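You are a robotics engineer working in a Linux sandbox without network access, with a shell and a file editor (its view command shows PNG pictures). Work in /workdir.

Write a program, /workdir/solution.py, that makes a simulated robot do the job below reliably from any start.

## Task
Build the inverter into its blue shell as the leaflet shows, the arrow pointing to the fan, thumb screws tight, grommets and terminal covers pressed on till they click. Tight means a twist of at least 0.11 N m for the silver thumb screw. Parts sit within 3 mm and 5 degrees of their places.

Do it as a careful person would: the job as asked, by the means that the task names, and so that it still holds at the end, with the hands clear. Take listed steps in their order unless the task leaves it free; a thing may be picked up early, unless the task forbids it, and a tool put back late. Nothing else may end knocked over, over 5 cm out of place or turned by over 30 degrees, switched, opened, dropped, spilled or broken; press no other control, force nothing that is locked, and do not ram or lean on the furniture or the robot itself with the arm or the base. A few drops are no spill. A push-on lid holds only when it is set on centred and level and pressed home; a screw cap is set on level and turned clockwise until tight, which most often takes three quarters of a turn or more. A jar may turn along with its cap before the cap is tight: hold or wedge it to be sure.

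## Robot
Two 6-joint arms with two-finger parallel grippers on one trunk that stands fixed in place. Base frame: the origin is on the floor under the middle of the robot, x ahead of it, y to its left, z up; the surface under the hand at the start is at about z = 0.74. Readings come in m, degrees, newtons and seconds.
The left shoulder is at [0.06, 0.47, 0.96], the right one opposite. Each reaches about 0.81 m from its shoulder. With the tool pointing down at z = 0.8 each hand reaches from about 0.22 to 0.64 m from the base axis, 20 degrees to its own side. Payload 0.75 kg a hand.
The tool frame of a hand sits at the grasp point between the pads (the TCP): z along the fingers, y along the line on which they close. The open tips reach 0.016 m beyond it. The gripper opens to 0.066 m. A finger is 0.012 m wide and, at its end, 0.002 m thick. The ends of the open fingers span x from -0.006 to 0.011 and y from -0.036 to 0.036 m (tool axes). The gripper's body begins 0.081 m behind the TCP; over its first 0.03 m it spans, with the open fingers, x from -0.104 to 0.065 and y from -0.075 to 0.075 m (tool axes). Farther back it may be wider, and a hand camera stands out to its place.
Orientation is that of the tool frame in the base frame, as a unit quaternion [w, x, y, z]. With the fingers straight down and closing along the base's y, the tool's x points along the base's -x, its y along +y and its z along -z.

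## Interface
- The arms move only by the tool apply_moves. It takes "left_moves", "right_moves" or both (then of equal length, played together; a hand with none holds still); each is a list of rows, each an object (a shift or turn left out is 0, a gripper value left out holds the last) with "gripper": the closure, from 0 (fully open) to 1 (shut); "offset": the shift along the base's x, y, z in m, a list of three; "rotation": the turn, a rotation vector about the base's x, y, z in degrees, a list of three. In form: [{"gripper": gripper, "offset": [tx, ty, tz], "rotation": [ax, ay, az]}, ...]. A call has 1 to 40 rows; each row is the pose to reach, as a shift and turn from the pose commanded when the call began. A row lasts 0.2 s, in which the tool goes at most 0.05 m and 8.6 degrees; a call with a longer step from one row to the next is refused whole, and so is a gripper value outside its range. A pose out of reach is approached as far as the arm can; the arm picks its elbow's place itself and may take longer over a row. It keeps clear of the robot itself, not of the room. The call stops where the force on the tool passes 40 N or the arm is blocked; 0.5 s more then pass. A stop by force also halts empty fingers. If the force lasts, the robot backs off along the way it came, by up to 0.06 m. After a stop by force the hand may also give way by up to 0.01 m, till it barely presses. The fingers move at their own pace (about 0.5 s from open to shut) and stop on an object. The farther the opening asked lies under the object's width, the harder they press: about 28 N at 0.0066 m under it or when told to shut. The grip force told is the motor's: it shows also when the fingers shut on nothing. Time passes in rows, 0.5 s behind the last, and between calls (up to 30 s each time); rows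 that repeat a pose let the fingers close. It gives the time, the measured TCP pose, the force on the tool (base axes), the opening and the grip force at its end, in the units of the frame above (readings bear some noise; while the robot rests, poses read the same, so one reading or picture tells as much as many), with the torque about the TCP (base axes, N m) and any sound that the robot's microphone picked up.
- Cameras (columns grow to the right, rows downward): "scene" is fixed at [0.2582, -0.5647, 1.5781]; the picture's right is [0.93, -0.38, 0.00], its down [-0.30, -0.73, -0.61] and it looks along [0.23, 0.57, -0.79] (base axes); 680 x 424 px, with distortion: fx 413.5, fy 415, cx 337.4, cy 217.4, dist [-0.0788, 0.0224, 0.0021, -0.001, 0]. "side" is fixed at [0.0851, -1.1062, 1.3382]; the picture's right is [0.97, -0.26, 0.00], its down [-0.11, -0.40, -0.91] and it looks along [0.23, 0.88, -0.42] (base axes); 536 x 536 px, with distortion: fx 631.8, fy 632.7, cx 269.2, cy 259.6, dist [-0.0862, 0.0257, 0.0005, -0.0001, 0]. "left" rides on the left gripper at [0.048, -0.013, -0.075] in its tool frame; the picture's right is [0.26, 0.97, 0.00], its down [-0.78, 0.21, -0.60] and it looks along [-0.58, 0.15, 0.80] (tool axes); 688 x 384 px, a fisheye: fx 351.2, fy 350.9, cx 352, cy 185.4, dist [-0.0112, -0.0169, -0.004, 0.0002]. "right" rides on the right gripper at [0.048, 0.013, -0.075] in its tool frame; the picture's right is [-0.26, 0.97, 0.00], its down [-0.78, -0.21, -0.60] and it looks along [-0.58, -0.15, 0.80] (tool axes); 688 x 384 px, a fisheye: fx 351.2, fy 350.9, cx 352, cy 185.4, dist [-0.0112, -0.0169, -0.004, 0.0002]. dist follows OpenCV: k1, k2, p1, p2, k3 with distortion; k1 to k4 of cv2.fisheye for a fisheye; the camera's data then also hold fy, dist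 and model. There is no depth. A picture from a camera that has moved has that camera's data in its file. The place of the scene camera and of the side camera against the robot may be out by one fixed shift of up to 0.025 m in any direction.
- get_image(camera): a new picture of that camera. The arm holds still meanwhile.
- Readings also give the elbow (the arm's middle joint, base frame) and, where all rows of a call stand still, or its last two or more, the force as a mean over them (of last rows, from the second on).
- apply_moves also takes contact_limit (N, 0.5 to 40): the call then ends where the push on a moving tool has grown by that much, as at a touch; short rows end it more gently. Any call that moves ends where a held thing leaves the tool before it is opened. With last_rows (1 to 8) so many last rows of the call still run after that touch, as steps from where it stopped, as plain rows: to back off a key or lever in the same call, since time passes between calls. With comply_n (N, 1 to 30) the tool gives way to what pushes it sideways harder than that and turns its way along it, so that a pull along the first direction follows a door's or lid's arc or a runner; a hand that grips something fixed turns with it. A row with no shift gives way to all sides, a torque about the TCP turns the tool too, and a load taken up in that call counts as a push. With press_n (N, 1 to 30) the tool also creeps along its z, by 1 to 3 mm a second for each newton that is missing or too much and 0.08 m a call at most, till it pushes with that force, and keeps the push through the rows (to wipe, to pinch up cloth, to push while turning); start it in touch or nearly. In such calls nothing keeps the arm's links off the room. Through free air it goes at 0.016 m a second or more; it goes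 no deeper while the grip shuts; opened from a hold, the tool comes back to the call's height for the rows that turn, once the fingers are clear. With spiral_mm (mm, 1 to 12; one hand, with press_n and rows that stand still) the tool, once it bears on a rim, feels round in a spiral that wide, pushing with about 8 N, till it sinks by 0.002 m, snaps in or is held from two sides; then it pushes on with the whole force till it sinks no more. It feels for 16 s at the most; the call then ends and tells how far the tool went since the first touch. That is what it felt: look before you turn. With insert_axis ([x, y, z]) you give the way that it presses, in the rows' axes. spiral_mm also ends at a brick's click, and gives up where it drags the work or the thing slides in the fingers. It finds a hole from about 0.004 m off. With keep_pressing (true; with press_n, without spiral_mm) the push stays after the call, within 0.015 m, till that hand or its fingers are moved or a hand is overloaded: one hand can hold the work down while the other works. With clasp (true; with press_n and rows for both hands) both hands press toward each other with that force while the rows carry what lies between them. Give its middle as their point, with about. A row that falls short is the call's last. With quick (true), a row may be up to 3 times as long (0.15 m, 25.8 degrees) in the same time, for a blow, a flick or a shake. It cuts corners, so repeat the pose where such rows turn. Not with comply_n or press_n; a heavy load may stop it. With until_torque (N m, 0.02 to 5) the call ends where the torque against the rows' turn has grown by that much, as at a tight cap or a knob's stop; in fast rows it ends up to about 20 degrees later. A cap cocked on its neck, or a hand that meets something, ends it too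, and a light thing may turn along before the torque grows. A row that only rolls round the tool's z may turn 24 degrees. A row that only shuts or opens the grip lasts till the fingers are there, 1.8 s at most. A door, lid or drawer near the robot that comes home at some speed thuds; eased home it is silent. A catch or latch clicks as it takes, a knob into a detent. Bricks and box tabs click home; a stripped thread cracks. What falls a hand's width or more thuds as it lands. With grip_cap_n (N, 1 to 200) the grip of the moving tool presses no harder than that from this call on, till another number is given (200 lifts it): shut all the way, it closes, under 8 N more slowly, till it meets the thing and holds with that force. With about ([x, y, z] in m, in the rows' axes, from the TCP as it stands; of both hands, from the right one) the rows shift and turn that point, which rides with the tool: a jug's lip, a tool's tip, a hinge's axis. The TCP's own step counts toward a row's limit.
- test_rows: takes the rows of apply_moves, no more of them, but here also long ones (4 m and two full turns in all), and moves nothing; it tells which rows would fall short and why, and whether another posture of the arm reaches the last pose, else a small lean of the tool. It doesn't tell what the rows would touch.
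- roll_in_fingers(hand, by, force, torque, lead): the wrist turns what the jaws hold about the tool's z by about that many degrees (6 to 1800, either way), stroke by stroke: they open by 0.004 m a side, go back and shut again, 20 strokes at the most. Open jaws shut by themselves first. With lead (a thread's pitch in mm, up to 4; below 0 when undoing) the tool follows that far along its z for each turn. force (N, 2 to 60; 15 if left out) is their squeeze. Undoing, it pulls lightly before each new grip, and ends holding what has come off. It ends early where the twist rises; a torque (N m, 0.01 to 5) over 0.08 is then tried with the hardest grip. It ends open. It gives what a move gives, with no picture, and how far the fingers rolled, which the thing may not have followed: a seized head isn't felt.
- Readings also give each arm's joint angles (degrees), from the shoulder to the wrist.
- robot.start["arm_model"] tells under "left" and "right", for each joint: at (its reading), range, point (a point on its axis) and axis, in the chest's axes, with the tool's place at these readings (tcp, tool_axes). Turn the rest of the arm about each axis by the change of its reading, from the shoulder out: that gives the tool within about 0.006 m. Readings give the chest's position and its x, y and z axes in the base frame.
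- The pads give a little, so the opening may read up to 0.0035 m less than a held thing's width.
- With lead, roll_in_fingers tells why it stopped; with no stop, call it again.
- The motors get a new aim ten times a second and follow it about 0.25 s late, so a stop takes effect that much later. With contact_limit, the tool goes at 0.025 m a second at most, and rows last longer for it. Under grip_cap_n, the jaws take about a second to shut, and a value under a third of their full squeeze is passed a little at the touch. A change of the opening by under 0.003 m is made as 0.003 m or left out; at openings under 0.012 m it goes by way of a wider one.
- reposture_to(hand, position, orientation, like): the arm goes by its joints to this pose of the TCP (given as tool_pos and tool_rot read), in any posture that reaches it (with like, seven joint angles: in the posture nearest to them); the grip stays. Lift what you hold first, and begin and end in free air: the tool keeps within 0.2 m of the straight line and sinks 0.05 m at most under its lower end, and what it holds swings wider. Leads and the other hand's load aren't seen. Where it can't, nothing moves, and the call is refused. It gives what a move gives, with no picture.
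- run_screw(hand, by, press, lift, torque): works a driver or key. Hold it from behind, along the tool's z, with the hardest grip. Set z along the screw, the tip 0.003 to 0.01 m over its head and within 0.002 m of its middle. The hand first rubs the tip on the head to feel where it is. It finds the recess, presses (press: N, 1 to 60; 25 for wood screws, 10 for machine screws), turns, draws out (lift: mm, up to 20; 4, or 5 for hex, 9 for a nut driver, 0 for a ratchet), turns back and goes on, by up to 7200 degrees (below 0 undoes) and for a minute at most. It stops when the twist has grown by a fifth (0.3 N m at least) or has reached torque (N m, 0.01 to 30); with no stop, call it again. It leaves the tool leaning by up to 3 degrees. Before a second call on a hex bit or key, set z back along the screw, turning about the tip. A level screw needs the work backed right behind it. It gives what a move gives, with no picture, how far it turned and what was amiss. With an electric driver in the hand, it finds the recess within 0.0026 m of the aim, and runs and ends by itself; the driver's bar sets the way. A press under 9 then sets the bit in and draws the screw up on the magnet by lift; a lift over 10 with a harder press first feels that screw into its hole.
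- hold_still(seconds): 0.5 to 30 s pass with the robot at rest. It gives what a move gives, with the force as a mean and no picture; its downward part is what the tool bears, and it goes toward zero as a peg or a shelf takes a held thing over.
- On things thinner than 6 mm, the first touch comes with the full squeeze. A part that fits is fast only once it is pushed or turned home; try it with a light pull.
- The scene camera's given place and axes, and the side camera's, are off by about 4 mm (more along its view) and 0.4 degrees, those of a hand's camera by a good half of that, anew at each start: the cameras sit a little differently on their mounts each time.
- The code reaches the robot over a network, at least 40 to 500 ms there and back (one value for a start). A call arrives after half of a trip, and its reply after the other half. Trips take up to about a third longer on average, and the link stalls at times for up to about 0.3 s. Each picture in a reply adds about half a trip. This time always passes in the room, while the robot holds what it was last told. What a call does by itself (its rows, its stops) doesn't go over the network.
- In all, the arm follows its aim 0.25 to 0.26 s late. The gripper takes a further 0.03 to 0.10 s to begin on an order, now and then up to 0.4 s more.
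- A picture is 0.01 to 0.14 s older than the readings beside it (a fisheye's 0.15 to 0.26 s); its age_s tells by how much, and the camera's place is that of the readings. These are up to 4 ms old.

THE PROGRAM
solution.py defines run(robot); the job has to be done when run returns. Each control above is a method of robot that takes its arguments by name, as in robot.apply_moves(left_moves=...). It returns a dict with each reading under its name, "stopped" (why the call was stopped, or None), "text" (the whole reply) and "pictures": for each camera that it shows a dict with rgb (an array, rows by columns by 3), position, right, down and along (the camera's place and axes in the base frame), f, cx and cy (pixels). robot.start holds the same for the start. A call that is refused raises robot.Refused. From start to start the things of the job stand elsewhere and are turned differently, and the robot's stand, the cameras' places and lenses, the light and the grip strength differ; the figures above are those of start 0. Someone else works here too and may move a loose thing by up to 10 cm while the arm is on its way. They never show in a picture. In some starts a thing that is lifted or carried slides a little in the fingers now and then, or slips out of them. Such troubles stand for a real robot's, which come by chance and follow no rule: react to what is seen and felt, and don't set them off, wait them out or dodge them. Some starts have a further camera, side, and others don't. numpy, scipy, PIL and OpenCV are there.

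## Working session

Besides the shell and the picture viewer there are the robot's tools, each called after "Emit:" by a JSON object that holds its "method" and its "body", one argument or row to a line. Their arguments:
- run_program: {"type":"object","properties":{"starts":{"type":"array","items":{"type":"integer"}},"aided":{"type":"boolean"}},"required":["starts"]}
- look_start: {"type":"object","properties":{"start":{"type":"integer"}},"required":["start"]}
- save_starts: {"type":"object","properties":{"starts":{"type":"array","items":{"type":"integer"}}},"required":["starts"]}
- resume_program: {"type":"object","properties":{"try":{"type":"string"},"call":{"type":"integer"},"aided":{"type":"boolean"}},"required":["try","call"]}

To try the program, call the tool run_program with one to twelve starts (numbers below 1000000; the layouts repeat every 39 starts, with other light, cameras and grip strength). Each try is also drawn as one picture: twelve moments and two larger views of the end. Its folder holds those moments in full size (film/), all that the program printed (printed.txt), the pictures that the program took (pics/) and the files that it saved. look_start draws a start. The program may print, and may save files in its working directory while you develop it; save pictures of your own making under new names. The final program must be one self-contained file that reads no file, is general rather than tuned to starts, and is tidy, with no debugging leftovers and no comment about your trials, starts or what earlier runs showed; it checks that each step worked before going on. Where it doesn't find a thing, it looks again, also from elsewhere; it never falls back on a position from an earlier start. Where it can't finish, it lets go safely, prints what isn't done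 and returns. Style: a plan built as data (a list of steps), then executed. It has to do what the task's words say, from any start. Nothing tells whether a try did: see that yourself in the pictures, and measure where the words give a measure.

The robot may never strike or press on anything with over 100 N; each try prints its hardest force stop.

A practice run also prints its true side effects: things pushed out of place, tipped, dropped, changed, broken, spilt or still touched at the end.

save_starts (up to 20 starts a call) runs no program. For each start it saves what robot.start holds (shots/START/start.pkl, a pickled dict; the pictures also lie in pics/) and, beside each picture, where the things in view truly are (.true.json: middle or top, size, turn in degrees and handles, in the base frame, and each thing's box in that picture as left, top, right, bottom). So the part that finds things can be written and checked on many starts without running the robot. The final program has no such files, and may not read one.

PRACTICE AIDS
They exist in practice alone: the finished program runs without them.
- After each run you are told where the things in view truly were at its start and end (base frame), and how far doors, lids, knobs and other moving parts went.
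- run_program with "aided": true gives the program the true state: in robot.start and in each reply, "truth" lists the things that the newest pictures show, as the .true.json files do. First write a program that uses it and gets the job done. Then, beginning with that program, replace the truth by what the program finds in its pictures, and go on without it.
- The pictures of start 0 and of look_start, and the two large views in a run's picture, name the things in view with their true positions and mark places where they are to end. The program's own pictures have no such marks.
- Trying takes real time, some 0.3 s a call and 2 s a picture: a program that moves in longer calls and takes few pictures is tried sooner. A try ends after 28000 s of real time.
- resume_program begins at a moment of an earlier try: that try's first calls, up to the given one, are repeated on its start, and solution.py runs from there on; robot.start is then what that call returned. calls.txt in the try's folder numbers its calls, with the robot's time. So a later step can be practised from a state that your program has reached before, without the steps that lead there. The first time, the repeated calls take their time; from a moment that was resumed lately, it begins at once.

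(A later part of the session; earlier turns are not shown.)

```bash
cd /workdir && cat src/p_plan.py src/q_run.py
```

```text
# ---------------------------------------------------------------- the job

@dataclass(eq=False)
class Step:
    """Fill each of the `seats` (poses in the lower shell's frame) with a part of a kind.

    `put` gets the held part into its seat; `secure` makes it fast and checks it.
    `host` is the part that it fits to; `slants` limits the grasp's tilt; it `hides` a part that may have strayed meanwhile;
    `finish` is a grasp that has to be within reach in the seat afterwards. Just before the step, the case may be `light` enough
    to be lifted; `unsteady` is the cost of moving it then, for what lies loose on it.
    """
    text: str
    kind: Kind
    seats: list
    entry: Entry
    put: callable
    secure: callable
    host: Kind = LOWER
    slants: tuple = (-90, 90)
    hides: Kind = None
    finish: Grasp = None
    light: bool = False
    unsteady: float = 0

    @cached_property
    def fitting(self):
        """For each seat: the part's poses in it and the grasps that have room there, with the cost of their crowding."""
        ways = {id(seat): [(at, k, crowding(grasp, roomy(self.kind, at), built_before(self.kind), self.kind.rise * at[:3, 2]))
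                           for at in self.kind.alike(seat)[:self.kind.sides:1 + self.kind.small] for k, grasp in enumerate(self.kind.grasps)
                           if self.slants[0] <= slant(grasp) <= self.slants[1] and (at @ grasp.T)[2, 2] < -0.35] for seat in self.seats}
        return {key: [way for way in found if np.isfinite(way[2])] for key, found in ways.items()}


BOARD_SEAT = shift(z=0.0068)
FAN_SEAT, OUTLET_SEAT = shift(-0.1124, 0, 0.003) @ turn(Z, -90), shift(0.1124, 0, 0.003) @ turn(Z, 90)
END_ENTRY = Entry((0.0266,), 0.04, np.eye(4), (0.35, 0.7, 1.2, 1.5, 0.6, 0.8))
COVER_ENTRY = Entry((0.0155,), 0.025, shift(z=-0.0095), (0.4, 0.4, 1.2, 1.5, 1.5, 9), depth=0.008, level=True)
PLAN = [
    Step("press the grommets into the flanges", GROMMET, [shift(a * 0.07, b * 0.061, 0.0128) for a, b in CORNERS],
         Entry((0.0084,), 0.03, shift(z=-0.0127), (0.5, 0.5, 1.2, 2, 2, 9), depth=0.005), push_on, press_home,
         slants=(-30, 30), light=True),
    Step("lay the liner in the lower shell", LINER, [shift(z=0.003)],
         Entry((0.008,), 0.06, np.eye(4), (0.6, 0.8, 1.2, 1.5, 1, 0.8)), lay_liner, check_liner, light=True),
    Step("set the circuit board on the liner", BOARD, [BOARD_SEAT],
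         Entry((0.023, 0.003), 0.045, np.eye(4), (0.5, 0.7, 1.2, 1, 0.6, 0.5)), set_in, check_fit, light=True),
    Step("lay the thermal pad on the heat sink", PAD, [BOARD_SEAT @ shift(-0.022, 0.0298, 0.049)],
         Entry((0.0,), 0.03, np.eye(4), (0.7, 0.6, 1.2, 2, 1.5, 1.2)), set_in, check_fit, host=BOARD),
    Step("slide the fan end in at the arrow's head", FAN, [FAN_SEAT], END_ENTRY, slide_in, check_fit, unsteady=20),
    Step("slide the outlet end in", OUTLET, [OUTLET_SEAT], END_ENTRY, slide_in, check_fit, unsteady=20),
    Step("put the upper shell on", UPPER, [UPPER_SEAT],
         Entry((0.029, 0), 0.03, np.eye(4), (0.45, 0.35, 1.2, 1, 0.5, 0.25)), set_in, true_lid, hides=PAD, unsteady=20),
    Step("screw the thumb screws tight", SCREW, [UPPER_SEAT @ shift(a * 0.101, b * 0.0375, 0.0385) for a, b in CORNERS],
         screw_entry(9.9, 2.6, 8.7, depth=0.004, give=0), stand_screw, tighten, slants=(0, 55), finish=TWIRL, unsteady=15),
] + [
    Step("press the %s on" % kind.name, kind, [FAN_SEAT @ shift(x, -0.0185, 0.042) @ turn(X, 90)], COVER_ENTRY, push_on, press_home,
         host=FAN) for kind, x in ((RED_COVER, 0.0271), (BLACK_COVER, -0.0271))
]


def put_back(cell, arm):
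    """Put down the part that a hand holds at the easiest site, or else where it was taken from."""
    leg, thing = arm.leg, arm.load
    relay = Relay(cell, [thing], resting_sites(cell, [thing], at_once=True), grasps=[leg.grasp._replace(T=inv(thing.T))])
    origin = Site(leg.pick, 0, cell.bench, RACK_ENTRY, thing.rest or thing.kind.rests[0])
    for way in itertools.chain(relay.outlets(arm), [leg._replace(site=origin, place=leg.pick)]):
        with suppress(Trouble):
            put_down(cell, anchored(way))
        if arm.load is None:
            return
    arm.drop()


def clear_away(cell):
    """Get both hands empty and out of the way, as far as that can be done."""
    for arm in cell.arms:
        with suppress(Trouble, cell.robot.Refused):
            if arm.load:
                put_back(cell, arm)
        with suppress(Trouble, cell.robot.Refused):
            arm.busy = arm.load is not None
            cell.park(arm)


def find_lost(cell, step, sought):
    """Look for all that is lost; for what the step can do without, only once."""
    for thing in cell.things:
        needed = thing.kind in (step.kind, LOWER) or (thing.kind, step.kind) == (STRIP, SCREW)
        if thing.lost and thing.kind not in HOLDERS and (needed or thing not in sought) and not seek(cell, thing):
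            sought.append(thing)
            if needed:
                raise Trouble("the %s is nowhere to be seen" % thing.name)


def carry_out(cell, stances, steps):
    """Do the first of the steps. After a trouble the hands are cleared and the rest of the step is planned anew."""
    step, case, berth, troubles, sought = steps[0], cell.one(LOWER), None, 0, []
    while berth or free_seats(cell, step):
        if step.hides and loose(cell, step.hides):
            carry_out(cell, stances, [other for other in PLAN if other.kind is step.hides] + steps)
        try:
            if troubles and not case.lost:
                with suppress(Trouble):
                    locate_case(cell)
            find_lost(cell, step, sought)
            if not (berth and berth.seated()):
                stand_case(cell, stances, steps)
                for thing in cell.all(step.hides):
                    review(cell, thing)
                berth = Berth(cell, fetch(cell, step))
                step.put(berth)
            step.secure(berth)
            berth = None
        except (Trouble, cell.robot.Refused) as trouble:
            troubles += 1
            if troubles > 8 + 2 * len(step.seats):
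                raise
            print("Trying again to %s: %s." % (step.text, trouble))
            if isinstance(trouble, NoWay):
                stances.barred.append((step, case.pose))
            elif cell.attempt:
                cell.attempt[0].spoilt.append(cell.attempt[1])
            clear_away(cell)
            cell.attempt = None
    for arm in cell.arms:
        arm.spoilt.clear()


def run(robot):
    cell, steps = Cell(robot), list(PLAN)
    try:
        calibrate(cell)
        survey(cell)
        stances = Stances(cell)
        while steps:
            carry_out(cell, stances, steps)
            print("Done:", steps.pop(0).text)
    except (Trouble, robot.Refused) as trouble:
        print("Giving up: %s." % trouble)
    clear_away(cell)
    for step in steps:
        print("Not done:", step.text)
```

```bash
cd /workdir && cat src/n_skill.py
```

```text
# ---------------------------------------------------------------- picking up and putting down

TIPS = pose(PINCH) @ turn(X, 180)
SHORT = 0.0025  # how far above an entry a part is lined up


def sight(cell, arm, thing):
    """Observe a thing that ought to be in view, and give it up for lost if it is not."""
    view = cell.observe(arm, thing)
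    if thing.rest and thing.kind is not LOWER and thing not in view.fits:
        as_it_lies = thing.rest._replace(T=pose((0, 0, thing.pose[2, 3] - TABLE), thing.pose[:3, :3]), turns=1)
        found = match([view], thing.shape, [as_it_lies], thing.middle)
        if found and found.score > thing.kind.sure:
            thing.lie(found.T, thing.rest, 3, 4)
            cell.measure_in(view, [thing], [thing])
    glinting = thing.kind is SCREW and thing.rest and thing.rest.lying and Chart(thing.pose[:3, 3], 0.005, MM).share([view], "silver").mean() > 0.5
    if not (glinting or set(cell.riders(thing)) & set(view.fits)):
        thing.lose()
        raise Trouble("the %s is not where it was" % thing.name)


def close_in(cell, leg):
    """Bring the open fingers round a thing and shut them. On the pad, they must stay above the heat sink."""
    arm, thing, grasp = leg.arm, leg.thing, leg.grasp
    perched = thing.kind is PAD and thing.middle[2] > TABLE + 0.04
    thing.respin(inv(thing.pose) @ leg.pick if thing.kind.sides > 1 else np.eye(4))

    def goal(short):
        return shift(z=0.0016 * perched) @ thing.pose @ grasp.T @ shift(z=-short)

    planned = goal(0)
    cell.attempt = arm, planned
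    cell.travel(arm, goal(0.04), grasp.opening)
    for short, pace in ((0.015, 0.025), (0, 0.006)):
        sight(cell, arm, thing)
        if max(np.divide(gap_between(planned, goal(0)), (0.012, 14))) > 1:
            raise Trouble("the %s lies otherwise than it seemed" % thing.name)
        arm.glide(goal(short), pace=pace, free=short > 0)
    near = arm.settle(goal(0) @ TIPS, TIPS, (1.0, 1.0, 0.6 if grasp.width < 2 or thing.kind is PAD else 0.8, 1.5, 1.5, 1.5), tries=8) < 7
    if near:
        arm.grip(0)
    if not (near and holds(arm, grasp)):
        arm.grip(grasp.opening)
        arm.draw_back(0.04)
        thing.loosen(thing.play())
        raise Trouble("the fingers did not shut on the %s as they should" % thing.name)


def holds(arm, grasp):
    return min(grasp.width - 2, 0.85 * grasp.width - 1) < arm.gap < grasp.width + 1.2 if grasp.width else arm.gap > 2


def grasped(leg):
    """A part's pose in the tool frame once the fingers have shut on it and drawn it between them."""
    pinch = leg.grasp.T @ pose(PINCH)
    slid = twist(inv(leg.thing.pose @ pinch) @ leg.arm.tool.pose @ pose(PINCH)) * (1, 0, 1, 0, 1, 0)
    return pose(PINCH) @ inv(untwist(slid)) @ inv(pinch)


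def pick(cell, leg):
    """Take hold of a thing and lift it."""
    if leg.opener:
        return retilt(cell, leg)
    close_in(cell, leg)
    lift(cell, leg)


def lift(cell, leg):
    arm, thing, held = leg.arm, leg.thing, grasped(leg)
    spread = doubt([2, 0.4, 2], [1, 1.2, 1]) if thing.kind is SCREW else doubt([1.2, 0.4, 1.2], [1.5, 3, 1.5])
    thing.put(arm.tool, held, carried(inv(held) @ pose(PINCH), spread))
    arm.load, arm.leg, arm.busy, thing.haunts = thing, leg, True, [thing.middle]
    arm.glide(pose(thing.kind.rise * Z if thing.rest else 0.03 * thing.pose[:3, 2]) @ arm.tool.pose, pace=0.012, free=False)
    if thing.kind.small:
        arm.draw_back(0.02)
    check_load(cell, arm)


def check_load(cell, arm, *doubted, alone=False):
    """Observe, and make sure that the hand still holds its part. The liner is too thin to show in the fingers' gap."""
    thing = arm.load
    view = cell.observe(arm, *doubted, only=[thing] * alone)
    gone = thing.kind is LINER and thing not in view.fits and np.percentile(Chart(thing.middle, 0.025, MM).share([view], "pale"), 80) < 0.4
    if gone or not holds(arm, arm.leg.grasp):
        arm.drop()
        raise Trouble("the %s has left the fingers" % thing.name)
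    return view


class Berth:
    """A held part and the place that it is going to. The z of `upright`, in the part's frame, is the way out of that place."""

    def __init__(self, cell, leg):
        self.cell, self.arm, self.thing, self.site, self.lean = cell, leg.arm, leg.thing, leg.site, np.eye(4)
        self.host, self.entry, self.place, self.opening = leg.site.host, leg.site.entry, leg.place, leg.grasp.opening
        self.leg, self.clicked = leg, False
        self.upright = pose(R=(self.host.pose @ self.place)[:3, :3].T) if leg.site.rest and leg.site.rest.lying else np.eye(4)

    @property
    def lead(self):
        return self.thing.T @ self.upright @ self.entry.lead

    @property
    def target(self):
        return self.host.pose @ self.place @ self.upright

    @property
    def axis(self):
        return self.target[:3, 2]

    @property
    def off(self):
        """The part's twist from its place."""
        return twist(inv(self.target @ self.lean) @ self.thing.pose @ self.upright)

    def goal(self, height):
        """The tool's pose with the part that far out of its place."""
        return self.target @ shift(z=height) @ self.lean @ inv(self.thing.T @ self.upright)

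    def look(self):
        """Measure the load, and what is round it unless that would upset the aim at a hole."""
        return check_load(self.cell, self.arm, self.cell.one(LOWER), alone=self.entry.hole is not None)

    def approach(self):
        self.cell.attempt = self.arm, self.goal(0)
        self.cell.travel(self.arm, self.goal(self.entry.heights[0] + self.entry.hover))
        case = self.cell.one(LOWER)
        miss = check_load(self.cell, self.arm, case).missed.get(case)
        if self.site.seat is not None and miss and miss.seen > 100 and miss.cover < 0.22:
            raise Trouble("the case is not where it was")

    def find_hole(self, view):
        """The pose of the mouth of the entry's hole, if that shows in a picture."""
        fit = fit_shape(view, self.entry.hole, self.host.pose @ self.place, doubt([2, 2, 0.01], 0.01), (10, 6, 4, 2, 2))
        return fit.T @ pose(self.entry.hole.middle) if fit.cover > 0.7 else None

    def touch_down(self):
        """Stand the part's tip beside the entry's hole, which tells how far it stands out of the fingers."""
        arm, belief, hole = self.arm, self.cell.belief, self.entry.hole
        top = (hole.middle - self.entry.lead[:3, 3])[2] if hole else self.entry.heights[0]
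        self.lean = pose(0.006 * self.place[0, :3])
        arm.glide(self.goal(top + 0.005), pace=0.012)
        last = np.inf
        for height in top + np.arange(1, -10, -2) * MM:
            arm.glide(self.goal(height), pace=0.003, free=False)
            sunk, last = last - self.off[2], self.off[2]
            if last > height + 0.003 and sunk < 0.0008:
                slope = self.thing.slope(self.host)[2:3]
                belief.learn(slope, slope @ belief.P @ slope.T + (0.2 * MM) ** 2, [top - last], 0)
                arm.glide(self.goal(top + 0.008), pace=0.004, free=False)
                return
        raise Trouble("the %s meets nothing where it should" % self.thing.name)

    def aim(self):
        """Look at the entry's hole from where the hand does not hide it, and move the place to where it shows."""
        arm, thing = self.arm, self.thing
        over = self.goal(self.entry.heights[0] + 0.014)
        round_it = apply(self.host.pose @ self.place, self.entry.hole.rim * (2, 2, 1))

        def shows(T):
            camera = inv(T @ arm.camera.T)
            return in_sight(last, apply(camera, round_it), [(last.fingers, camera @ T), (thing.shape, camera @ T @ thing.T)]).all()

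        last, steps = arm.view, sorted(itertools.product(np.arange(-24, 25, 4) * MM, repeat=2), key=norm)
        arm.glide(next(filter(shows, (pose((*step, 0)) @ over for step in steps)), over), pace=0.012)
        view = check_load(self.cell, arm, self.cell.one(LOWER))
        if thing not in view.fits or angle_between((arm.leg.grasp.T @ thing.T)[:3, 2], Z) > 8:
            raise Trouble("the %s has turned in the fingers" % thing.name)
        mouth = self.find_hole(view)
        if mouth is None:
            raise Trouble("the hole for the %s is not to be seen" % thing.name)
        if self.site.seat is not None:
            bore = find_bore(view, mouth, (self.host.pose @ self.site.seat)[:3, 3])
            mouth = mouth @ pose(bore * min(1.0, 0.5 + 0.3 * MM / (norm(bore) + 1e-6)))
        self.place = inv(self.host.pose) @ mouth @ pose(-self.entry.hole.middle)

    def enter(self, height):
        """Line the part up over a height at which it may catch, and take it a little way past."""
        arm = self.arm
        arm.glide(self.goal(height + 0.006), pace=0.012, free=height == self.entry.heights[0])
        if self.off[2] > height + 0.016:
            self.back_out()
            raise Trouble("something is in the way of the %s" % self.thing.name)
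        for _ in range(1 + (self.site.entry is not FLAT_ENTRY)):
            self.look()
            arm.settle(self.goal(height) @ self.lead, self.lead, self.entry.slack, SHORT)
        arm.advance(self.lead, min(SHORT + 0.003, self.off[2] + 0.001))

    def rub(self, force, reach):
        self.arm.rub(self.goal(self.off[2] - 0.0015), self.lead, force, reach * MM)

    def sink(self, depth):
        """Ease the part down to a height, rubbing it free where it catches. Tells whether it got there."""
        rubs, stride = 0, 0.003
        for _ in range(15):
            height = max(depth, self.off[2] - stride)
            if self.off[2] > max(depth, 0) + 0.001:
                self.arm.glide(self.goal(height), pace=0.003, free=False)
            if height > depth and self.off[2] < height + stride / 2:
                stride = 0.008
                continue
            if height == depth or rubs % 2:
                self.look()
            if self.off[2] < max(depth, 0) + (0.0012 + self.entry.give * min(rubs, 3) if self.entry.rubs else 0.0035):
                return True
            if rubs == len(self.entry.rubs):
                break
            self.rub(*self.entry.rubs[rubs])
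            rubs, stride = rubs + 1, 0.004
        return False

    def back_out(self):
        self.arm.glide(self.goal(self.entry.heights[0] + 0.012), pace=0.006, free=False)

    def work_in(self):
        """Take the part past each height at which it may catch, and down as far as it goes freely.

        The tip of a small part is hidden from the camera, so it is also tried to either side along the fingers' faces.
        """
        heights = self.entry.heights
        for aside in (0, 1.1, -1.1, 0, 2.2, -2.2) if self.thing.kind.small else (0, 0, 0):
            self.lean = shift(y=aside * MM)
            if self.entry.hole:
                self.aim()
            for height, stop in zip(heights, [h + 0.006 for h in heights[1:]] + [self.entry.depth]):
                self.enter(height)
                if not self.sink(stop):
                    break
            else:
                return
            self.back_out()
        raise Trouble("the %s does not go in" % self.thing.name)

    def insert(self):
        self.approach()
        self.work_in()

    def release(self, opening=None):
        """Open the fingers, and take the part to stay where it is, or to drop flat if it leans."""
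        arm, thing, rest = self.arm, self.thing, self.site.rest
        arm.relax()
        arm.grip(opening or self.opening)
        arm.unload()
        if rest:
            thing.lie(self.host.pose @ self.place, rest, *((3, 5) if self.host is self.cell.bench else (1, 1)))
        else:
            off = self.off * ((0, 0, self.off[2] > 0, 0, 0, 0) if thing.kind.small else (0.5, 0.5, 0, 0, 0, 0.5))
            thing.put(self.host, self.place @ untwist(off * (self.lean[2, 2] == 1)), 0)
            thing.loosen(thing.play())
        thing.rest, thing.seat, thing.berth, self.lean = rest, self.site.seat, self, np.eye(4)
        self.cell.one(LOWER).loosen(self.cell.one(LOWER).leeway([0.7, 0.7, 0], [0, 0, 0.4]))

    def let_go(self, opening=None):
        self.release(opening)
        self.arm.draw_back(0.05 if self.thing.kind is LINER else 0.035)

    def seen(self):
        """Whether the part shows about where it was let go, from here or else from other sides."""
        cell, thing = self.cell, self.thing
        view = cell.observe(self.arm, thing)
        for astray in (0, 1):
            if thing not in view.fits:
                thing.loosen(astray * thing.leeway([3, 3, 5], 5))
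                view = cell.look_at(thing.middle, 0.14 + 0.8 * thing.shape.radius, thing, unlike=view)
        return thing in view.fits

    def confirm(self):
        if not self.seen():
            self.thing.lose()
            raise Trouble("the %s is not to be seen in its place" % self.thing.name)

    def seated(self):
        """Whether the part is in its seat. A small one that was given up for lost may have been found there again."""
        thing = self.thing
        if thing.kind.small and thing.rest and self.axis @ thing.pose[:3, 2] > 0.9 and norm(self.off[:3] * (1, 1, 0.25)) < 0.005:
            thing.put(self.host, self.place, thing.leeway([1, 1, 4], [2, 2, 0]))
            thing.rest, thing.seat = None, self.site.seat
        return thing.seat is not None

    @property
    def home(self):
        """Whether the part is believed to sit in its place."""
        if self.thing.kind.small:
            return abs(self.off[2]) < (0.003 if self.thing.kind is SCREW else 0.0013)
        return norm(self.off[:3] * (1, 1, 0.8)) < 0.0028 and np.degrees(norm(self.off[3:])) < 4.5


def anchored(leg):
    """The leg with its place told in the frame of the site's host, so that it follows what is learnt of the host."""
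    return leg._replace(place=inv(leg.site.host.pose) @ leg.place)


def put_down(cell, leg):
    """Leave a held part at a site where it rests. One that may roll is looked for anew."""
    berth = Berth(cell, leg)
    berth.insert()
    berth.let_go()
    if leg.site.rest.lying or not berth.seen():
        leg.thing.lose()
        if not seek(cell, leg.thing):
            raise Trouble("the %s is nowhere to be seen" % leg.thing.name)


def shift_part(cell, leg):
    leg = anchored(leg)
    pick(cell, leg)
    put_down(cell, leg)


def retilt(cell, leg):
    """Take an end with one tilt, and change that. It cannot stand alone, so it stands on the bench between the slack fingers."""
    arm, thing, grasps = leg.arm, leg.thing, [leg.opener, leg.grasp]
    scenery, poses = cell.scenery([thing]), level_poses(np.arange(0.3, 0.6, 0.025), np.arange(-0.4, 0.41, 0.025), range(0, 360, 15))
    poses = poses[Floor(scenery + cell.bounds).clearance(thing.shape, poses) > 0.02]
    costs = reach_costs(cell, grasps, poses)[:, cell.arms.index(arm)].sum(axis=1) + strides(poses, leg.pick) / 5
    roomy_ones = (poses[k] for k in np.argsort(costs)[:400] if costs[k] < NEVER and sum(crowding(g, poses[k], scenery) for g in grasps) < 0.5)
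    if (at := next(roomy_ones, None)) is None:
        raise NoWay("there is no room to stand the %s" % thing.name)
    first = leg._replace(grasp=leg.opener, opener=None, site=Site(at, 0, cell.bench, FLAT_ENTRY, thing.rest), place=at)
    pick(cell, first)
    berth = Berth(cell, first)
    berth.insert()
    at = levelled(thing.pose)
    berth.release(leg.grasp.width + 4)
    try:
        thing.lie(at, thing.rest, 1, 1)
        arm.glide(at @ leg.grasp.T, pace=0.012, free=False)
        arm.settle(at @ leg.grasp.T @ TIPS, TIPS, (1.5, 1.5, 1.5, 2, 2, 2), tries=4)
    finally:
        arm.grip(0)
        lift(cell, leg)


def fetch(cell, step):
    """Get a part for a step into the hand that can build it in, by way of other sites if need be. Returns the last leg."""
    parts, host, case = loose(cell, step.kind), cell.one(step.host), cell.one(LOWER)
    for _ in range(8):
        sites = resting_sites(cell, parts)
        goals = [Site(host.pose @ (seat if host is case else inv(host.seat) @ seat), np.inf, host, step.entry, None, seat)
                 for seat in free_seats(cell, step)]
        prices = np.r_[np.full(len(sites), np.inf), finishing(cell, step, np.array([goal.T for goal in goals]))]
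        _, legs = Relay(cell, parts, sites + goals, step.slants).way(prices)
        if not legs:
            if not (step.kind.small and any(set_aside(cell, part, case.pose[None], True) for part in parts)):
                break
        elif len(legs) == 1:
            leg = anchored(legs[0])
            pick(cell, leg)
            return leg
        elif blocking := [t for t in strewn(cell) if step.kind is UPPER and under(t.middle[None], legs[0].place[None], 0.025).any()]:
            if not set_aside(cell, blocking[0], np.array([case.pose, legs[0].place])):
                break
        else:
            shift_part(cell, legs[0])
            parts = [legs[0].thing]
    raise NoWay("there is no way to bring the %s" % step.kind.name)


def rough_grasps(cell, thing):
    """The best few rough grasps on a thing that lies on its side where no proper grasp can be had."""
    if not (thing.rest and thing.rest.lying) or np.isfinite(Relay(cell, [thing], []).holds(vetted=True)).any():
        return []
    costs = Relay(cell, [thing], [], grasps=thing.kind.rough_grasps).holds(vetted=True).min(axis=0)
    return [thing.kind.rough_grasps[k] for k in np.argsort(costs)[:8] if np.isfinite(costs[k])]


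def set_aside(cell, thing, sweep, roughly=False):
    """Take a small part out of the way of the case, best to where both hands reach it. Tells whether there was a way."""
    sites = [site for site in resting_sites(cell, [thing]) if not roughly or site.rest.lying]
    grasps = rough_grasps(cell, thing) if roughly else thing.kind.grasps
    if not (sites and grasps):
        return False
    points, proper = np.array([site.T[:3, 3] for site in sites]), Relay(cell, [thing], sites)
    reach = np.minimum(np.minimum.reduceat(proper.cost.min(axis=2), proper.first)[1:], 3).sum(axis=1) / 2
    prices = proper.fees[1:] + np.where([site.host is cell.bench for site in sites], 3 + reach + under(points, sweep, 0.07).any(axis=0), 0)
    prices[in_the_way(cell, points, sweep).any(axis=0)] = np.inf
    _, legs = (Relay(cell, [thing], sites, grasps=grasps) if roughly else proper).way(prices)
    if legs:
        shift_part(cell, legs[0])
    return bool(legs) or not roughly and set_aside(cell, thing, sweep, True)


def locate_case(cell):
    """Look at the whole case. Its edges alone do not tell if it has shifted far along itself."""
    case = cell.one(LOWER)
    view, riders = cell.look_at(case.middle, 0.25, case), cell.riders(case)
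    rests = [case.rest._replace(T=turn(Z, heading(case.pose[:3, 0]) + angle), turns=1) for angle in range(-24, 25, 6)]
    if found := match([view], joined(riders), rests, case.middle, cell.scenery(riders)[:-1]):
        old, new = (fit_shape(view, case.shape, T, doubt([6, 6, 0.3], [0.15, 0.15, 5]), (20, 14, 10, 6, 4, 2, 2)) for T in (case.pose, found.T))
        if new.cover > old.cover and max(np.divide(gap_between(new.T, case.pose), (0.006, 5))) > 1:
            case.lie(levelled(new.T), case.rest, 3, 3)
            cell.measure_in(view, riders, [case])
    if not set(riders) & set(view.fits):
        case.lose()
        raise Trouble("the case is not where it was")


def slide(cell, move):
    """Drag the case along the bench."""
    arm, case, grasp = move.leg.arm, move.leg.thing, move.leg.grasp
    close_in(cell, move.leg)
    try:
        for stop in [*move.sweep[3:-2:3], move.leg.place, move.leg.place]:
            if max(np.divide(gap_between(case.pose, stop), (0.005, 4))) > 1:
                hold = inv(levelled(case.pose)) @ levelled(arm.tool.pose @ inv(grasp.T)) @ grasp.T
                pull = arm.yielding(3.5 * unit((stop @ hold - arm.tool.pose)[:3, 3] * (1, 1, 0)) - 1.5 * Z, PINCH)
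                arm.play([aim + pull for aim in arm.aims_for(arm.line(stop @ hold, 0.012))[:-1]])
                arm.relax()
                case.lie(levelled(arm.tool.pose @ inv(hold)), case.rest, 3, 3)
                cell.observe(arm, case)
    finally:
        arm.grip(grasp.opening)
        case.loosen(case.leeway([1.5, 1.5, 0], [0, 0, 1]))
        arm.draw_back(0.05)
    locate_case(cell)


def stand_case(cell, stances, steps):
    """Move the case, as far as that helps, to where the hands reach what comes next. Small parts are kept clear of it."""
    case, stuck, trifles = cell.one(LOWER), [], 0
    for _ in range(20):
        move = stances.move(steps, stuck)
        trifles += bool(move and strides(case.pose, move.leg.place) < 0.15)
        if trifles > 2 and move and strides(case.pose, move.leg.place) < 0.15:
            move = None
        sweep = move.sweep if move else case.pose[None]
        later = [t for t in strewn(cell) if move or t.kind is not steps[0].kind]
        blocking = [t for t in later if t not in stuck and in_the_way(cell, t.middle[None], sweep).any()]
        if blocking:
            stuck += [] if set_aside(cell, blocking[0], sweep) else blocking[:1]
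        elif move is None:
            return
        elif move.leg.site.entry:
            shift_part(cell, move.leg)
        else:
            slide(cell, move)
```

```bash
cd /workdir && cat src/h_arm.py src/i_cell.py
```

```text
# ---------------------------------------------------------------- driving an arm

STIFFNESS = np.array([2.4, 4.6, 4.0, 0.7, 2.3, 0.15])  # N m for each degree
JUMP = np.array([0.18, 0.2, 0.3, 0.25, 0.45, 0.35])  # degrees by which each joint slips as it breaks free
CHANCE = np.random.default_rng(0)


class Arm:
    """One arm. `q` is where its joints are read, `aim` where they were told to go, `tool` where the fingers truly are."""

    def __init__(self, robot, side, belief):
        self.robot, self.side, self.chain = robot, side, Chain(side)
        self.joints = Joints(belief, self.chain, np.delete(robot.start[side + "_joint angles"], 2))
        self.tool = Frame(belief, self.joints, np.eye(4), doubt(0.8, 0.3))
        self.clicked = self.busy = False
        self.read(robot.start)
        mount = inv(self.chain.forward(self.q)) @ View(robot.start["pictures"][side]).T
        self.camera = Frame(belief, self.tool, mount, doubt([2.5, 2.5, 4.0], 0.25))
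        self.aim, self.aim_known = self.q.copy(), False
        self.bias, self.drag = np.zeros(6), np.zeros(6)
        self.load = self.leg = self.partner = self.view = None
        self.greys, self.spoilt, self.clockwise = [], [], self.chain.sense * np.eye(6)[5]

    @property
    def q(self):
        return self.joints.q

    def read(self, reply):
        self.reply = reply
        self.clicked |= any(line.startswith("heard") and ("snap" in line or "click" in line) for line in reply["text"].splitlines())
        self.gap = reply[self.side + "_finger_gap"] / MM
        self.force, self.moment = (np.array(reply[self.side + key]) for key in ("_contact_force", "_moment"))
        w, x, y, z = reply[self.side + "_tool_rot"]
        self.note(pose(reply[self.side + "_tool_pos"], Rotation.from_quat([x, y, z, w]).as_matrix()),
                  np.delete(reply[self.side + "_joint angles"], 2))

    def note(self, T, q):
        """Take in the tool's pose as read. What the offsets leave unexplained fades as the posture changes."""
        for _ in range(2):
            J = self.chain.jacobian(q) / np.array([1e-4] * 3 + [1e-3] * 3)[:, None]
            now = self.chain.forward(q)
            miss = np.r_[(T - now)[:3, 3] / 1e-4, now[:3, :3] @ twist(inv(now) @ T)[3:] / 1e-3]
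            q = q + np.linalg.solve(J.T @ J + np.eye(6) / 0.1 ** 2, J.T @ miss)
        moved = norm((q - self.q) * (1, 1, 1, 0.5, 0.5, 0.3))
        kept = np.exp(-moved / 40)
        self.tool.T = untwist(kept * twist(self.tool.T))
        self.tool.loosen((1 - kept ** 2) * doubt(0.9, 0.35) + min(1.0, moved) * doubt(0.12, 0.05), kept)
        self.joints.q = q

    def joints_for_all(self, poses):
        """The readings at which the fingers truly have each of these poses; NaN where they cannot."""
        return self.chain.inverse(poses @ inv(self.tool.T)) - self.joints.offset

    def joints_for(self, T):
        q = self.joints_for_all(T)
        return None if np.isnan(q[0]) else q

    def reach(self, T):
        q = self.joints_for(T)
        if q is None:
            raise Trouble("a place is out of the %s arm's reach" % self.side)
        return q

    def pose_at(self, q):
        return self.chain.forward(q + self.joints.offset) @ self.tool.T

    # ---- moving

    def lead(self, q, strain):
        """The aim that holds joints at q against weight, with a share of each one's friction (-1 to 1) taken up."""
        sag, friction = lag(self.chain, q)
        return q - sag - self.bias + (friction + self.drag) * strain

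    def aims_for(self, path):
        """The aims that take the joints along a path, and leave them at its end with no strain."""
        aims, q, strain = [], self.q, np.zeros(6)
        for goal in path:
            strain, q = np.clip(strain + (goal - q) / 0.1, -1, 1), goal
            aims.append(self.lead(goal, strain))
        return aims + [aims[-1], self.lead(q, 0)]

    def rows_for(self, aims):
        first, rows = self.chain.forward(self.aim), []
        for T in map(self.chain.forward, aims):
            rows.append({"offset": (T - first)[:3, 3].tolist(), "rotation": np.degrees(twist(T @ inv(first))[3:]).tolist()})
        return rows

    def play(self, aims, gap=None, **options):
        """Send joint aims as rows, splitting those that are too long. The fingers close at once, and open only on arrival."""
        steps = []
        for a, b in zip([self.aim] + list(aims), aims):
            metres, degrees = gap_between(self.chain.forward(a), self.chain.forward(b))
            rolling = self.aim_known and not (a - b)[:5].any()
            rows = abs(a - b)[5] / 22.0 if rolling else max(metres / 0.046, degrees / 8.0, abs(a - b)[5] / 12.0)
            steps += list(np.linspace(a, b, 2 + int(rows))[1:])
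        while steps:
            now, steps = steps[:40], steps[40:]
            rows = self.rows_for(now)
            if gap is not None and (gap < self.gap or not steps):
                for row in rows if gap < self.gap else rows[-5:]:
                    row["gripper"] = float(np.clip(1 - gap / FINGER_TRAVEL, 0, 1))
            self.read(self.robot.apply_moves(**{self.side + "_moves": rows}, **options))
            self.aim = np.array(now[-1])
            hitch = self.reply["stopped"] or "hand out of reach" in self.reply["text"] and "kept back by the robot's own limits"
            if hitch:
                for arm in (self, self.partner):
                    arm.read(self.reply)
                    arm.lose_aim()
                if self.load and "left the tool" in hitch:
                    self.drop()
                raise Stopped("the %s hand was %s" % (self.side, hitch))

    def lose_aim(self):
        """The robot has set the aim by itself; it can only be guessed until the next absolute order."""
        self.aim, self.aim_known = self.lead(self.q, 0), False

    def regain_aim(self):
        if not self.aim_known:
            self.swing_to(self.q)

    def relax(self):
        """Stay here, and press on nothing."""
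        self.play([self.lead(self.q, 0)] * 2)

    def unload(self):
        self.load, self.busy, self.bias, self.drag = None, False, np.zeros(6), np.zeros(6)

    def drop(self):
        """Give the load up for lost."""
        self.load.lose()
        self.unload()
        self.grip(self.leg.grasp.opening)

    @property
    def touches(self):
        """Whether something bears the hand up. Of the force's parts, only the vertical one is told well enough."""
        return self.force[2] > 7

    def steer(self, path, gap=None, free=True):
        """Take the joints along a path. In free air, what they fall short by is allowed for from then on."""
        start = self.q
        self.play(self.aims_for(path), gap)
        miss, late = self.q - path[-1], path[-1] - ([start] + list(path))[len(path) // 2]
        if free and np.abs(miss).max() > 4:
            self.aim_known, self.bias = False, np.zeros(6)
            raise Stopped("the %s hand has not got where it was sent" % self.side)
        if free and not self.touches:
            sure = (np.abs(late) > 0.3) & (late * (path[-1] - start) > 0)
            self.bias += np.where(sure, np.where(np.abs(miss) > 0.4, 0.8, 0.35) * miss, 0)

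    def line(self, goal, pace=0.025):
        """Joints along the straight line to a pose, slowing towards its end."""
        start = self.tool.pose
        metres, degrees = gap_between(start, goal)
        whole = left = max(metres, degrees * 4 * MM, 0.1 * MM)
        path = []
        while left > 0:
            left = max(0.0, left - np.clip(0.45 * left, 0.8 * MM, pace))
            path.append(self.reach(blend(start, goal, 1 - left / whole)))
        return path

    def glide(self, goal, gap=None, pace=0.025, free=True):
        self.steer(self.line(goal, pace), gap, free)

    def draw_back(self, distance):
        self.glide(self.tool.pose @ shift(z=-distance), pace=0.012, free=False)

    def leverage(self, spot):
        """The twist of a frame on the tool for each degree of each joint, and the degrees that take it a metre along its z.

        One joint alone keeps it truest. A second one joins in only where the first would lead it too far aside.
        """
        J = adjoint(inv(self.tool.T @ spot)) @ self.joints.slope()[:, self.joints.slot]
        way = np.eye(6)[max((0, 1, 2, 4), key=lambda j: abs(unit(J[:3, j])[2]))]
        if abs(unit(J[:3] @ way)[2]) < 0.8:
            pairs = (J[:3] * np.isin(range(6), pair) for pair in itertools.combinations(range(5), 2))
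            way = max((np.linalg.solve(A.T @ A + MM ** 2 * np.eye(6), A[2]) for A in pairs), key=J[2].dot)
        return J, way / (J[2] @ way)

    def nudge(self, step):
        """Move joints by a little, and learn from how far they got."""
        goal, way = self.q + step, np.sign(step)
        count = int(np.clip(np.abs(step).max() / 0.25, 1, 5))
        self.play([self.lead(q, way) for q in np.linspace(self.q, goal, count + 1)[1:]] + [self.lead(goal, way), self.lead(goal, 0)])
        miss = np.clip(self.q - goal, -1, 1) * np.abs(way) * (not self.touches)
        self.bias += 0.35 * miss
        self.drag = np.clip(self.drag - 0.25 * miss * way, -0.15, 0.8)

    def settle(self, goal, spot, slack, short=0.0, tries=10):
        """Bring a frame on the tool to `short` above its goal, on the arc by which `advance` goes there.

        `slack` is the miss that will do, in mm and degrees. Joints slip by jumps, so this takes some tries.
        Returns the miss that is left, in units of the slack.
        """
        scale = np.r_[np.array(slack[:3]) * MM, np.radians(slack[3:])]
        for k in range(tries + 1):
            J, way = self.leverage(spot)
            slide = np.eye(6) - np.outer(J @ way * (1, 1, 0, 1, 1, 1), np.eye(6)[2]) * (short > 0)
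            miss = (slide @ twist(inv(self.tool.pose @ spot) @ goal) + (0, 0, short, 0, 0, 0)) / scale
            if np.abs(miss).max() < 1 + 0.1 * k or k == tries or self.touches:
                return np.abs(miss).max()
            J = slide @ J / scale[:, None]
            moving = CHANCE.random((3000, 6)) < 0.5
            A = J * moving[:, None]
            steps = np.linalg.solve(A.transpose(0, 2, 1) @ A + 0.3 * np.eye(6), (miss @ A)[..., None])[..., 0]
            steps += moving * CHANCE.normal(size=steps.shape) * JUMP * CHANCE.random((len(steps), 1))
            steps[np.abs(steps) < 0.7 * JUMP] = 0
            cost = ((miss - steps @ J.T) ** 2).sum(axis=1) + (steps != 0) @ (0.2 * JUMP * np.linalg.norm(J, axis=0)) ** 2
            self.nudge(steps[np.argmin(cost + 0.3 * (steps ** 2).sum(axis=1) + 1e3 * ~steps.any(axis=1))])

    def advance(self, spot, distance):
        """Move a frame on the tool a little way down its z."""
        self.play(self.aims_for(np.linspace(self.q, self.q - self.leverage(spot)[1] * distance, 4)[1:]))

    def swing_to(self, q):
        """Go to joints through free air by an absolute order, after which the aim is known."""
        aim = self.lead(q, np.clip((q - self.q) / 0.5, -1, 1))
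        T = self.chain.forward(aim)
        x, y, z, w = Rotation.from_matrix(T[:3, :3]).as_quat()
        self.read(self.robot.reposture_to(hand=self.side, position=T[:3, 3].tolist(), orientation=[w, x, y, z],
                                          like=np.insert(aim, 2, 0).tolist()))
        self.aim, self.aim_known = aim, True

    def grip(self, gap, **options):
        """Open or shut the fingers to a gap in mm."""
        self.play([self.aim] * 2, gap, **options)

    def yielding(self, force, point):
        """By how many degrees the aims must lead the joints for a force (base axes) at a point of the tool (tool axes)."""
        J = np.degrees(self.chain.jacobian(self.q + self.joints.offset))
        return J.T @ np.r_[force, np.cross(self.tool.pose[:3, :3] @ point, force)] / STIFFNESS

    def tremor(self, spot, reach, rows):
        """Changes of the aims that shake a frame on the tool by `reach`, and end in a rest.

        Only the pitch is stiff enough to keep a part sliding; meanwhile the rolls sweep it sideways.
        """
        lever, beats = np.linalg.norm(self.leverage(spot)[0][:3], axis=0), 2 * np.pi * (np.arange(rows) + 0.5)
        waves = np.c_[np.zeros((rows, 3)), np.sin(beats / rows) * (min(reach / lever[3], 1.5) + 0.3),
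                      np.sign(np.sin(beats / 4)) * (reach / lever[4] + 0.5), np.sin(beats / 8)]
        return np.pad(waves, ((1, 2), (0, 0)))

    def rub(self, goal, spot, force, reach):
        """Press a frame on the tool down its z and rub it about, so that it slips in where it has caught."""
        q, down = self.reach(goal), -(goal @ spot)[:3, 2]
        strain = np.clip((self.reach(pose(0.01 * down) @ goal) - q) / 0.4, -1, 1) * (1, 1, 1, 0, 0, 0)
        self.play(self.lead(q, strain) + self.yielding(force * down, spot[:3, 3]) + self.tremor(spot, reach, 16))

    # ---- seeing

    def take(self, picture):
        """A picture of this hand's camera, placed as well as is known, with the fingers masked."""
        view = self.view = View(picture, self.greys)
        view.arm, view.reply, view.q, view.fingers = self, self.reply, self.q, fingers(round(self.gap * 2) / 2)
        view.frame, view.T = self.camera, self.camera.pose
        width, height = view.size
        rays = view.rays(np.stack(np.meshgrid(np.arange(1, width, 3), np.arange(1, height, 3)), -1))
        own = self.camera.T
        hidden = (view.fingers.cast(own[:3, 3], rays @ own[:3, :3].T)[1] >= 0) | (rays[:, 2] < 0.5)
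        hidden = cv2.resize(hidden.reshape((height + 1) // 3, -1).astype(np.uint8), (width, height), interpolation=cv2.INTER_NEAREST)
        view.clear = 1 - cv2.dilate(hidden, np.ones((5, 5), np.uint8))
        return view

    def picture(self):
        return self.robot.get_image(camera=self.side)["pictures"][self.side]

    def sight_fingers(self, picture):
        """Find how the camera sits on the hand from the open fingers in its picture. Tells whether they were seen."""
        view = View(picture)
        view.frame = self.camera
        return measure(view, self.tool, fingers(round(self.gap * 2) / 2), floor=doubt(0.1, 0.1), least=0.3)[1]


# ---------------------------------------------------------------- the robot at its bench

EASY = np.array([30, 10, 80, 0, 80, 0])
PARKED = np.array([8, -14, 121, 0, 73, 0])
JOINT_SPARE = np.array([5, 2.5, 10, 15, 5, 12])
SLIP = carried(pose(PINCH), doubt([2.5, 0.3, 2.5], [1, 8, 1]))  # how a held part may slide, in the tool frame
GAZES = np.array([turn(Z, b) @ turn(Y, 180 - s) @ turn(Z, r) for s in (8, 20, 32, 44) for b in range(0, 360, 20) for r in range(0, 360, 20)])


def hand(gap):
    return [(fingers(round(gap)), np.eye(4)), (HAND_BODY, np.eye(4))]


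def room(pieces, T, scenery, far=0.01):
    """How far the pieces (shapes and their poses in a frame at T) keep from the scenery, up to `far`."""
    for (shape, own), (other, there) in itertools.product(pieces, scenery):
        if far > -0.01:
            far = min(far, separation(shape, T @ own, other, there, max(far, 0.0)))
    return far


def headroom(pieces, T):
    """How far the pieces keep above the bench."""
    return min(apply(T @ own, shape.corners)[:, 2].min() for shape, own in pieces) - TABLE


def effort(arm, T, weight=0):
    """How much harder than at ease it is for an arm to work at each of many tool poses; infinite where it cannot.

    Far out, the shoulder is too weak to lift a `weight`. Poses like those at which work has lately been `spoilt` count as harder.
    """
    q = arm.joints_for_all(T)
    _, shoulder, elbow, twisted, pitch, roll = np.moveaxis(q, -1, 0)
    moment = (1.2 + weight) * np.linalg.norm(T[..., :2, 3] - arm.chain.shoulder[:2], axis=-1)
    moment += 3.65 * UPPER_ARM * np.sin(np.radians(shoulder + CROOK)) + 2 * FOREARM * np.sin(np.radians(shoulder + elbow))
    inside = ((q > JOINT_RANGE[0] + JOINT_SPARE) & (q < JOINT_RANGE[1] - JOINT_SPARE)).all(axis=-1)
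    over = np.maximum(0, [(shoulder - 56) / 8, (shoulder - 63) / 1.2, (58 - elbow) / 15, np.minimum((48 - elbow) / 4, 3.5),
                          (elbow - 145) / 15, (35 - pitch) / 18, (pitch - 105) / 12, (abs(twisted) - 45) / 45, (abs(roll) - 130) / 25,
                          np.sign(weight) * np.minimum((moment - 2.37) / 0.022, 5)])
    on_deck = ((T[..., 0, :] @ HAND_BULK < 0.22) & (T[..., 2, :] @ HAND_BULK < 0.885)).any(axis=-1)
    failed = sum(1.5 * np.exp(-(((T - S)[..., :2, 1:] / (0.2, 0.2, 0.02)) ** 2).sum(axis=(-1, -2))) for S in arm.spoilt)
    return np.where(inside & (T[..., 2, 2] < -0.35) & ~on_deck, (over ** 2).sum(axis=0) + failed, np.inf)


def spaced(arm, stops):
    """Joints in steps of one row along straight runs between the stops, easing off at both ends."""
    stops = np.array(stops)
    fine = np.vstack([np.linspace(a, b, 8, endpoint=False) for a, b in zip(stops, stops[1:])] + [stops[-1]])
    poses = [arm.chain.forward(q) for q in fine]
    rows = np.cumsum([0] + [max(np.divide(gap_between(a, b), (0.035, 7.0))) + 1e-6 for a, b in zip(poses, poses[1:])])
    marks = np.linspace(0, rows[-1], int(rows[-1]) + 2)[1:]
    marks = np.r_[marks[0] / 3, marks[:-1], marks[-1] - marks[0] * np.array([0.45, 0.15, 0])]
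    return list(np.array([np.interp(marks, rows, column) for column in fine.T]).T)


class Cell:
    """The arms, the things, and the ways of the hands between them."""

    def __init__(self, robot):
        self.robot, self.belief, self.things = robot, Belief(), []
        self.bench = Frame(self.belief, None, np.eye(4), doubt(0, 0))
        self.arms = [Arm(robot, side, self.belief) for side in ("left", "right")]
        self.arms[0].partner, self.arms[1].partner = self.arms[::-1]
        self.bounds, self.attempt = [], None

    def add(self, kind):
        self.things.append(Thing(self.belief, kind))
        return self.things[-1]

    def all(self, kind):
        return [t for t in self.things if t.kind is kind]

    def one(self, kind):
        return self.all(kind)[0]

    @property
    def unsure(self):
        """Whether something tall stands in an unknown place."""
        return any(thing.lost and thing.shape.high[2] > 0.04 for thing in self.things)

    def riders(self, thing):
        """A thing and all that is built into it."""
        return [thing] + [r for t in self.things if t.parent is thing for r in self.riders(t)]

    def scenery(self, without=()):
        """The shapes and poses of all that a hand may run into. What has been built in is taken to be just in its seat."""
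        things = [(t.shape, t.pose if t.seat is None else self.one(LOWER).pose @ t.seat) for t in self.things if t not in without]
        return [(shape, T) for shape, T in things if T[2, 3] > 0] + self.bounds[1:] + [(DECK, np.eye(4))]

    # ---- looking

    def observe(self, arm, *doubted, only=None):
        """Take a picture and measure the things near the hand in it. The load and the `doubted` may have shifted."""
        view = arm.take(arm.picture())
        self.measure_in(view, only or self.things, doubted)
        return view

    def measure_in(self, view, things, doubted=()):
        eye, load = view.frame.pose[:3, 3], view.arm.load
        view.fits, view.missed = {}, {}
        for thing in sorted(things, key=lambda t: (t is not load, t not in doubted, -t.shape.radius)):
            ray, size = thing.middle - eye, thing.shape.radius
            if thing.watched and norm(ray) < 0.3 + size and angle_between(ray, view.T[:3, 2]) < 60 + np.degrees(size / norm(ray)):
                jolt = carried(inv(thing.T), SLIP) if thing is load else thing.play() if thing in doubted or thing.kind is LOWER else None
                least = thing.kind.least + (0.15 if jolt is None and thing.kind.small else 0)
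                screens = self.screening(thing, eye)
                aspects = [(thing.shape, screens, least)]
                if thing.kind.face and angle_between(-ray, thing.pose[:3, 2]) < 50:
                    whole = thing is not load and (thing.kind is not SCREW or thing.rest is not None and thing.rest.lying)
                    aspects = [(thing.kind.face, screens + [(view.fingers, view.arm.tool.pose)], 0.5)] + aspects * whole
                for aspect in aspects:
                    fit, believed = measure(view, thing, *aspect, jolt=jolt)
                    if believed:
                        break
                (view.fits if believed else view.missed)[thing] = fit

    def screening(self, thing, eye):
        """The things that may stand between the eye and this one."""
        ray, screens = thing.middle - eye, []
        for other in self.things:
            to = other.middle - eye
            aside = norm(to - ray * np.clip(to @ ray / (ray @ ray), 0, 1))
            if other is not thing and other.watched and aside < other.shape.radius + thing.shape.radius:
                screens.append((other.shape, other.pose))
        return screens

    def look_at(self, target, distance, *doubted, unlike=None, arms=None):
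        """Observe a point from the easiest free place; with `unlike`, from another side than in that picture."""
        options = []
        for arm in arms or self.arms:
            eyes = pose(target) @ GAZES @ shift(z=-distance)
            T = eyes @ turn(X, -10) @ inv(arm.camera.T)
            q = arm.joints_for_all(T)
            cost = effort(arm, T) + (np.arccos(-GAZES[:, 2, 2]) / 0.44) ** 2 + (((q - arm.q) / (200, 200, 200, 90, 200, 200)) ** 2).sum(axis=1)
            cost += arm.busy * 1e3 + (self.bounds == []) * 1e3 * np.maximum(0, T[:, 0, 3] - 0.57)
            if unlike is not None:
                cost += 4 * np.maximum(0, 1 - np.linalg.norm(eyes[:, :3, 3] - unlike.T[:3, 3], axis=1) / (0.7 * distance))
            options += [(cost[k], arm, T[k]) for k in np.argsort(cost)[:150] if cost[k] < 100]
        safe = 0.07 if self.unsure else 0.035
        for _, arm, T in sorted(options, key=lambda option: option[0]):
            if headroom(hand(FINGER_TRAVEL), T) > safe and room(hand(FINGER_TRAVEL), T, self.scenery(), 0.02) > 0.015:
                self.travel(arm, T, None if arm.load else FINGER_TRAVEL)
                return self.observe(arm, *doubted)
        if distance < 0.23:
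            return self.look_at(target, distance + 0.04, *doubted, unlike=unlike, arms=arms)
        raise Blind("there is no place to look from")

    # ---- moving

    def route(self, arm, goal, lowest):
        """Joints by which the hand and its load get to a goal through free air, crossing no lower than `lowest`."""
        other = arm.partner
        scenery = self.scenery(self.riders(arm.load) if arm.load else ()) + [(shape, other.tool.pose) for shape, _ in hand(other.gap)]
        pieces = hand(arm.gap) + ([(arm.load.shape, arm.load.T)] if arm.load else [])

        def room_at(q):
            T = arm.pose_at(q)
            return room(pieces, T, scenery, min(0.02, headroom(pieces, T)))

        def raised(q, height):
            T = arm.pose_at(q)
            inward = unit((arm.chain.shoulder - T[:3, 3]) * (1, 1, 0))
            tries = (arm.joints_for(pose(height * (Z + k * inward)) @ T) for k in ((0.8, 0.4, 0) if q[2] < 55 else (0, 0.4, 0.8, -0.6)))
            return next((r for r in tries if r is not None and room_at(r) > min(0.012, room_at(q))), q)

        start, best = arm.q, (-1.0, None)
        ends = room_at(start), room_at(goal)
        tops = [arm.pose_at(q)[2, 3] for q in (start, goal)]
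        for level, via in [(z, []) for z in (0, 0.83, 0.86, 0.89, 0.93, 0.98) if z >= lowest] + [(z, [EASY]) for z in (0.9, 1.0)]:
            stops = [raised(q, level - z) if level > z + 0.01 else q for q, z in zip((start, goal), tops)]
            between = [np.r_[(start + goal)[0] / 2, q[1:3] - 15, q[3:5], (start + goal)[5] / 2] for q in via]
            path = spaced(arm, [start, stops[0]] + between + [stops[1], goal])
            worst = 1.0
            for k, q in enumerate(path[:-1]):
                need = min(0.015, ends[0] + 0.002 * k, ends[1] + 0.002 * (len(path) - 2 - k)) - MM
                worst = min(worst, room_at(q) - need)
                if worst < best[0]:
                    break
            if worst >= 0:
                return path
            best = max(best, (worst, path), key=lambda pair: pair[0])
        if best[0] < -0.008:
            raise Trouble("the %s hand has no free way" % arm.side)
        return best[1]

    def travel(self, arm, T, gap=None):
        """Take a hand to a pose, round all that is known to be in the way."""
        goal = arm.reach(T)
        if not arm.partner.busy:
            self.park(arm.partner)
        self.go(arm, goal, gap)

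    def go(self, arm, goal, gap=None):
        """Far out, the joints' friction may pass for a blow. So a stopped hand tries once more, higher up and closer in."""
        load = arm.load
        for last, lowest in enumerate((0.86 * self.unsure, 0.89)):
            arm.regain_aim()
            try:
                return arm.steer(self.route(arm, goal, lowest), gap)
            except Stopped:
                if last or arm.load is not load:
                    raise

    def park(self, arm):
        if np.abs(arm.q - PARKED)[:5].max() > 5:
            self.go(arm, np.r_[PARKED[:5], arm.q[5] / 2])
```

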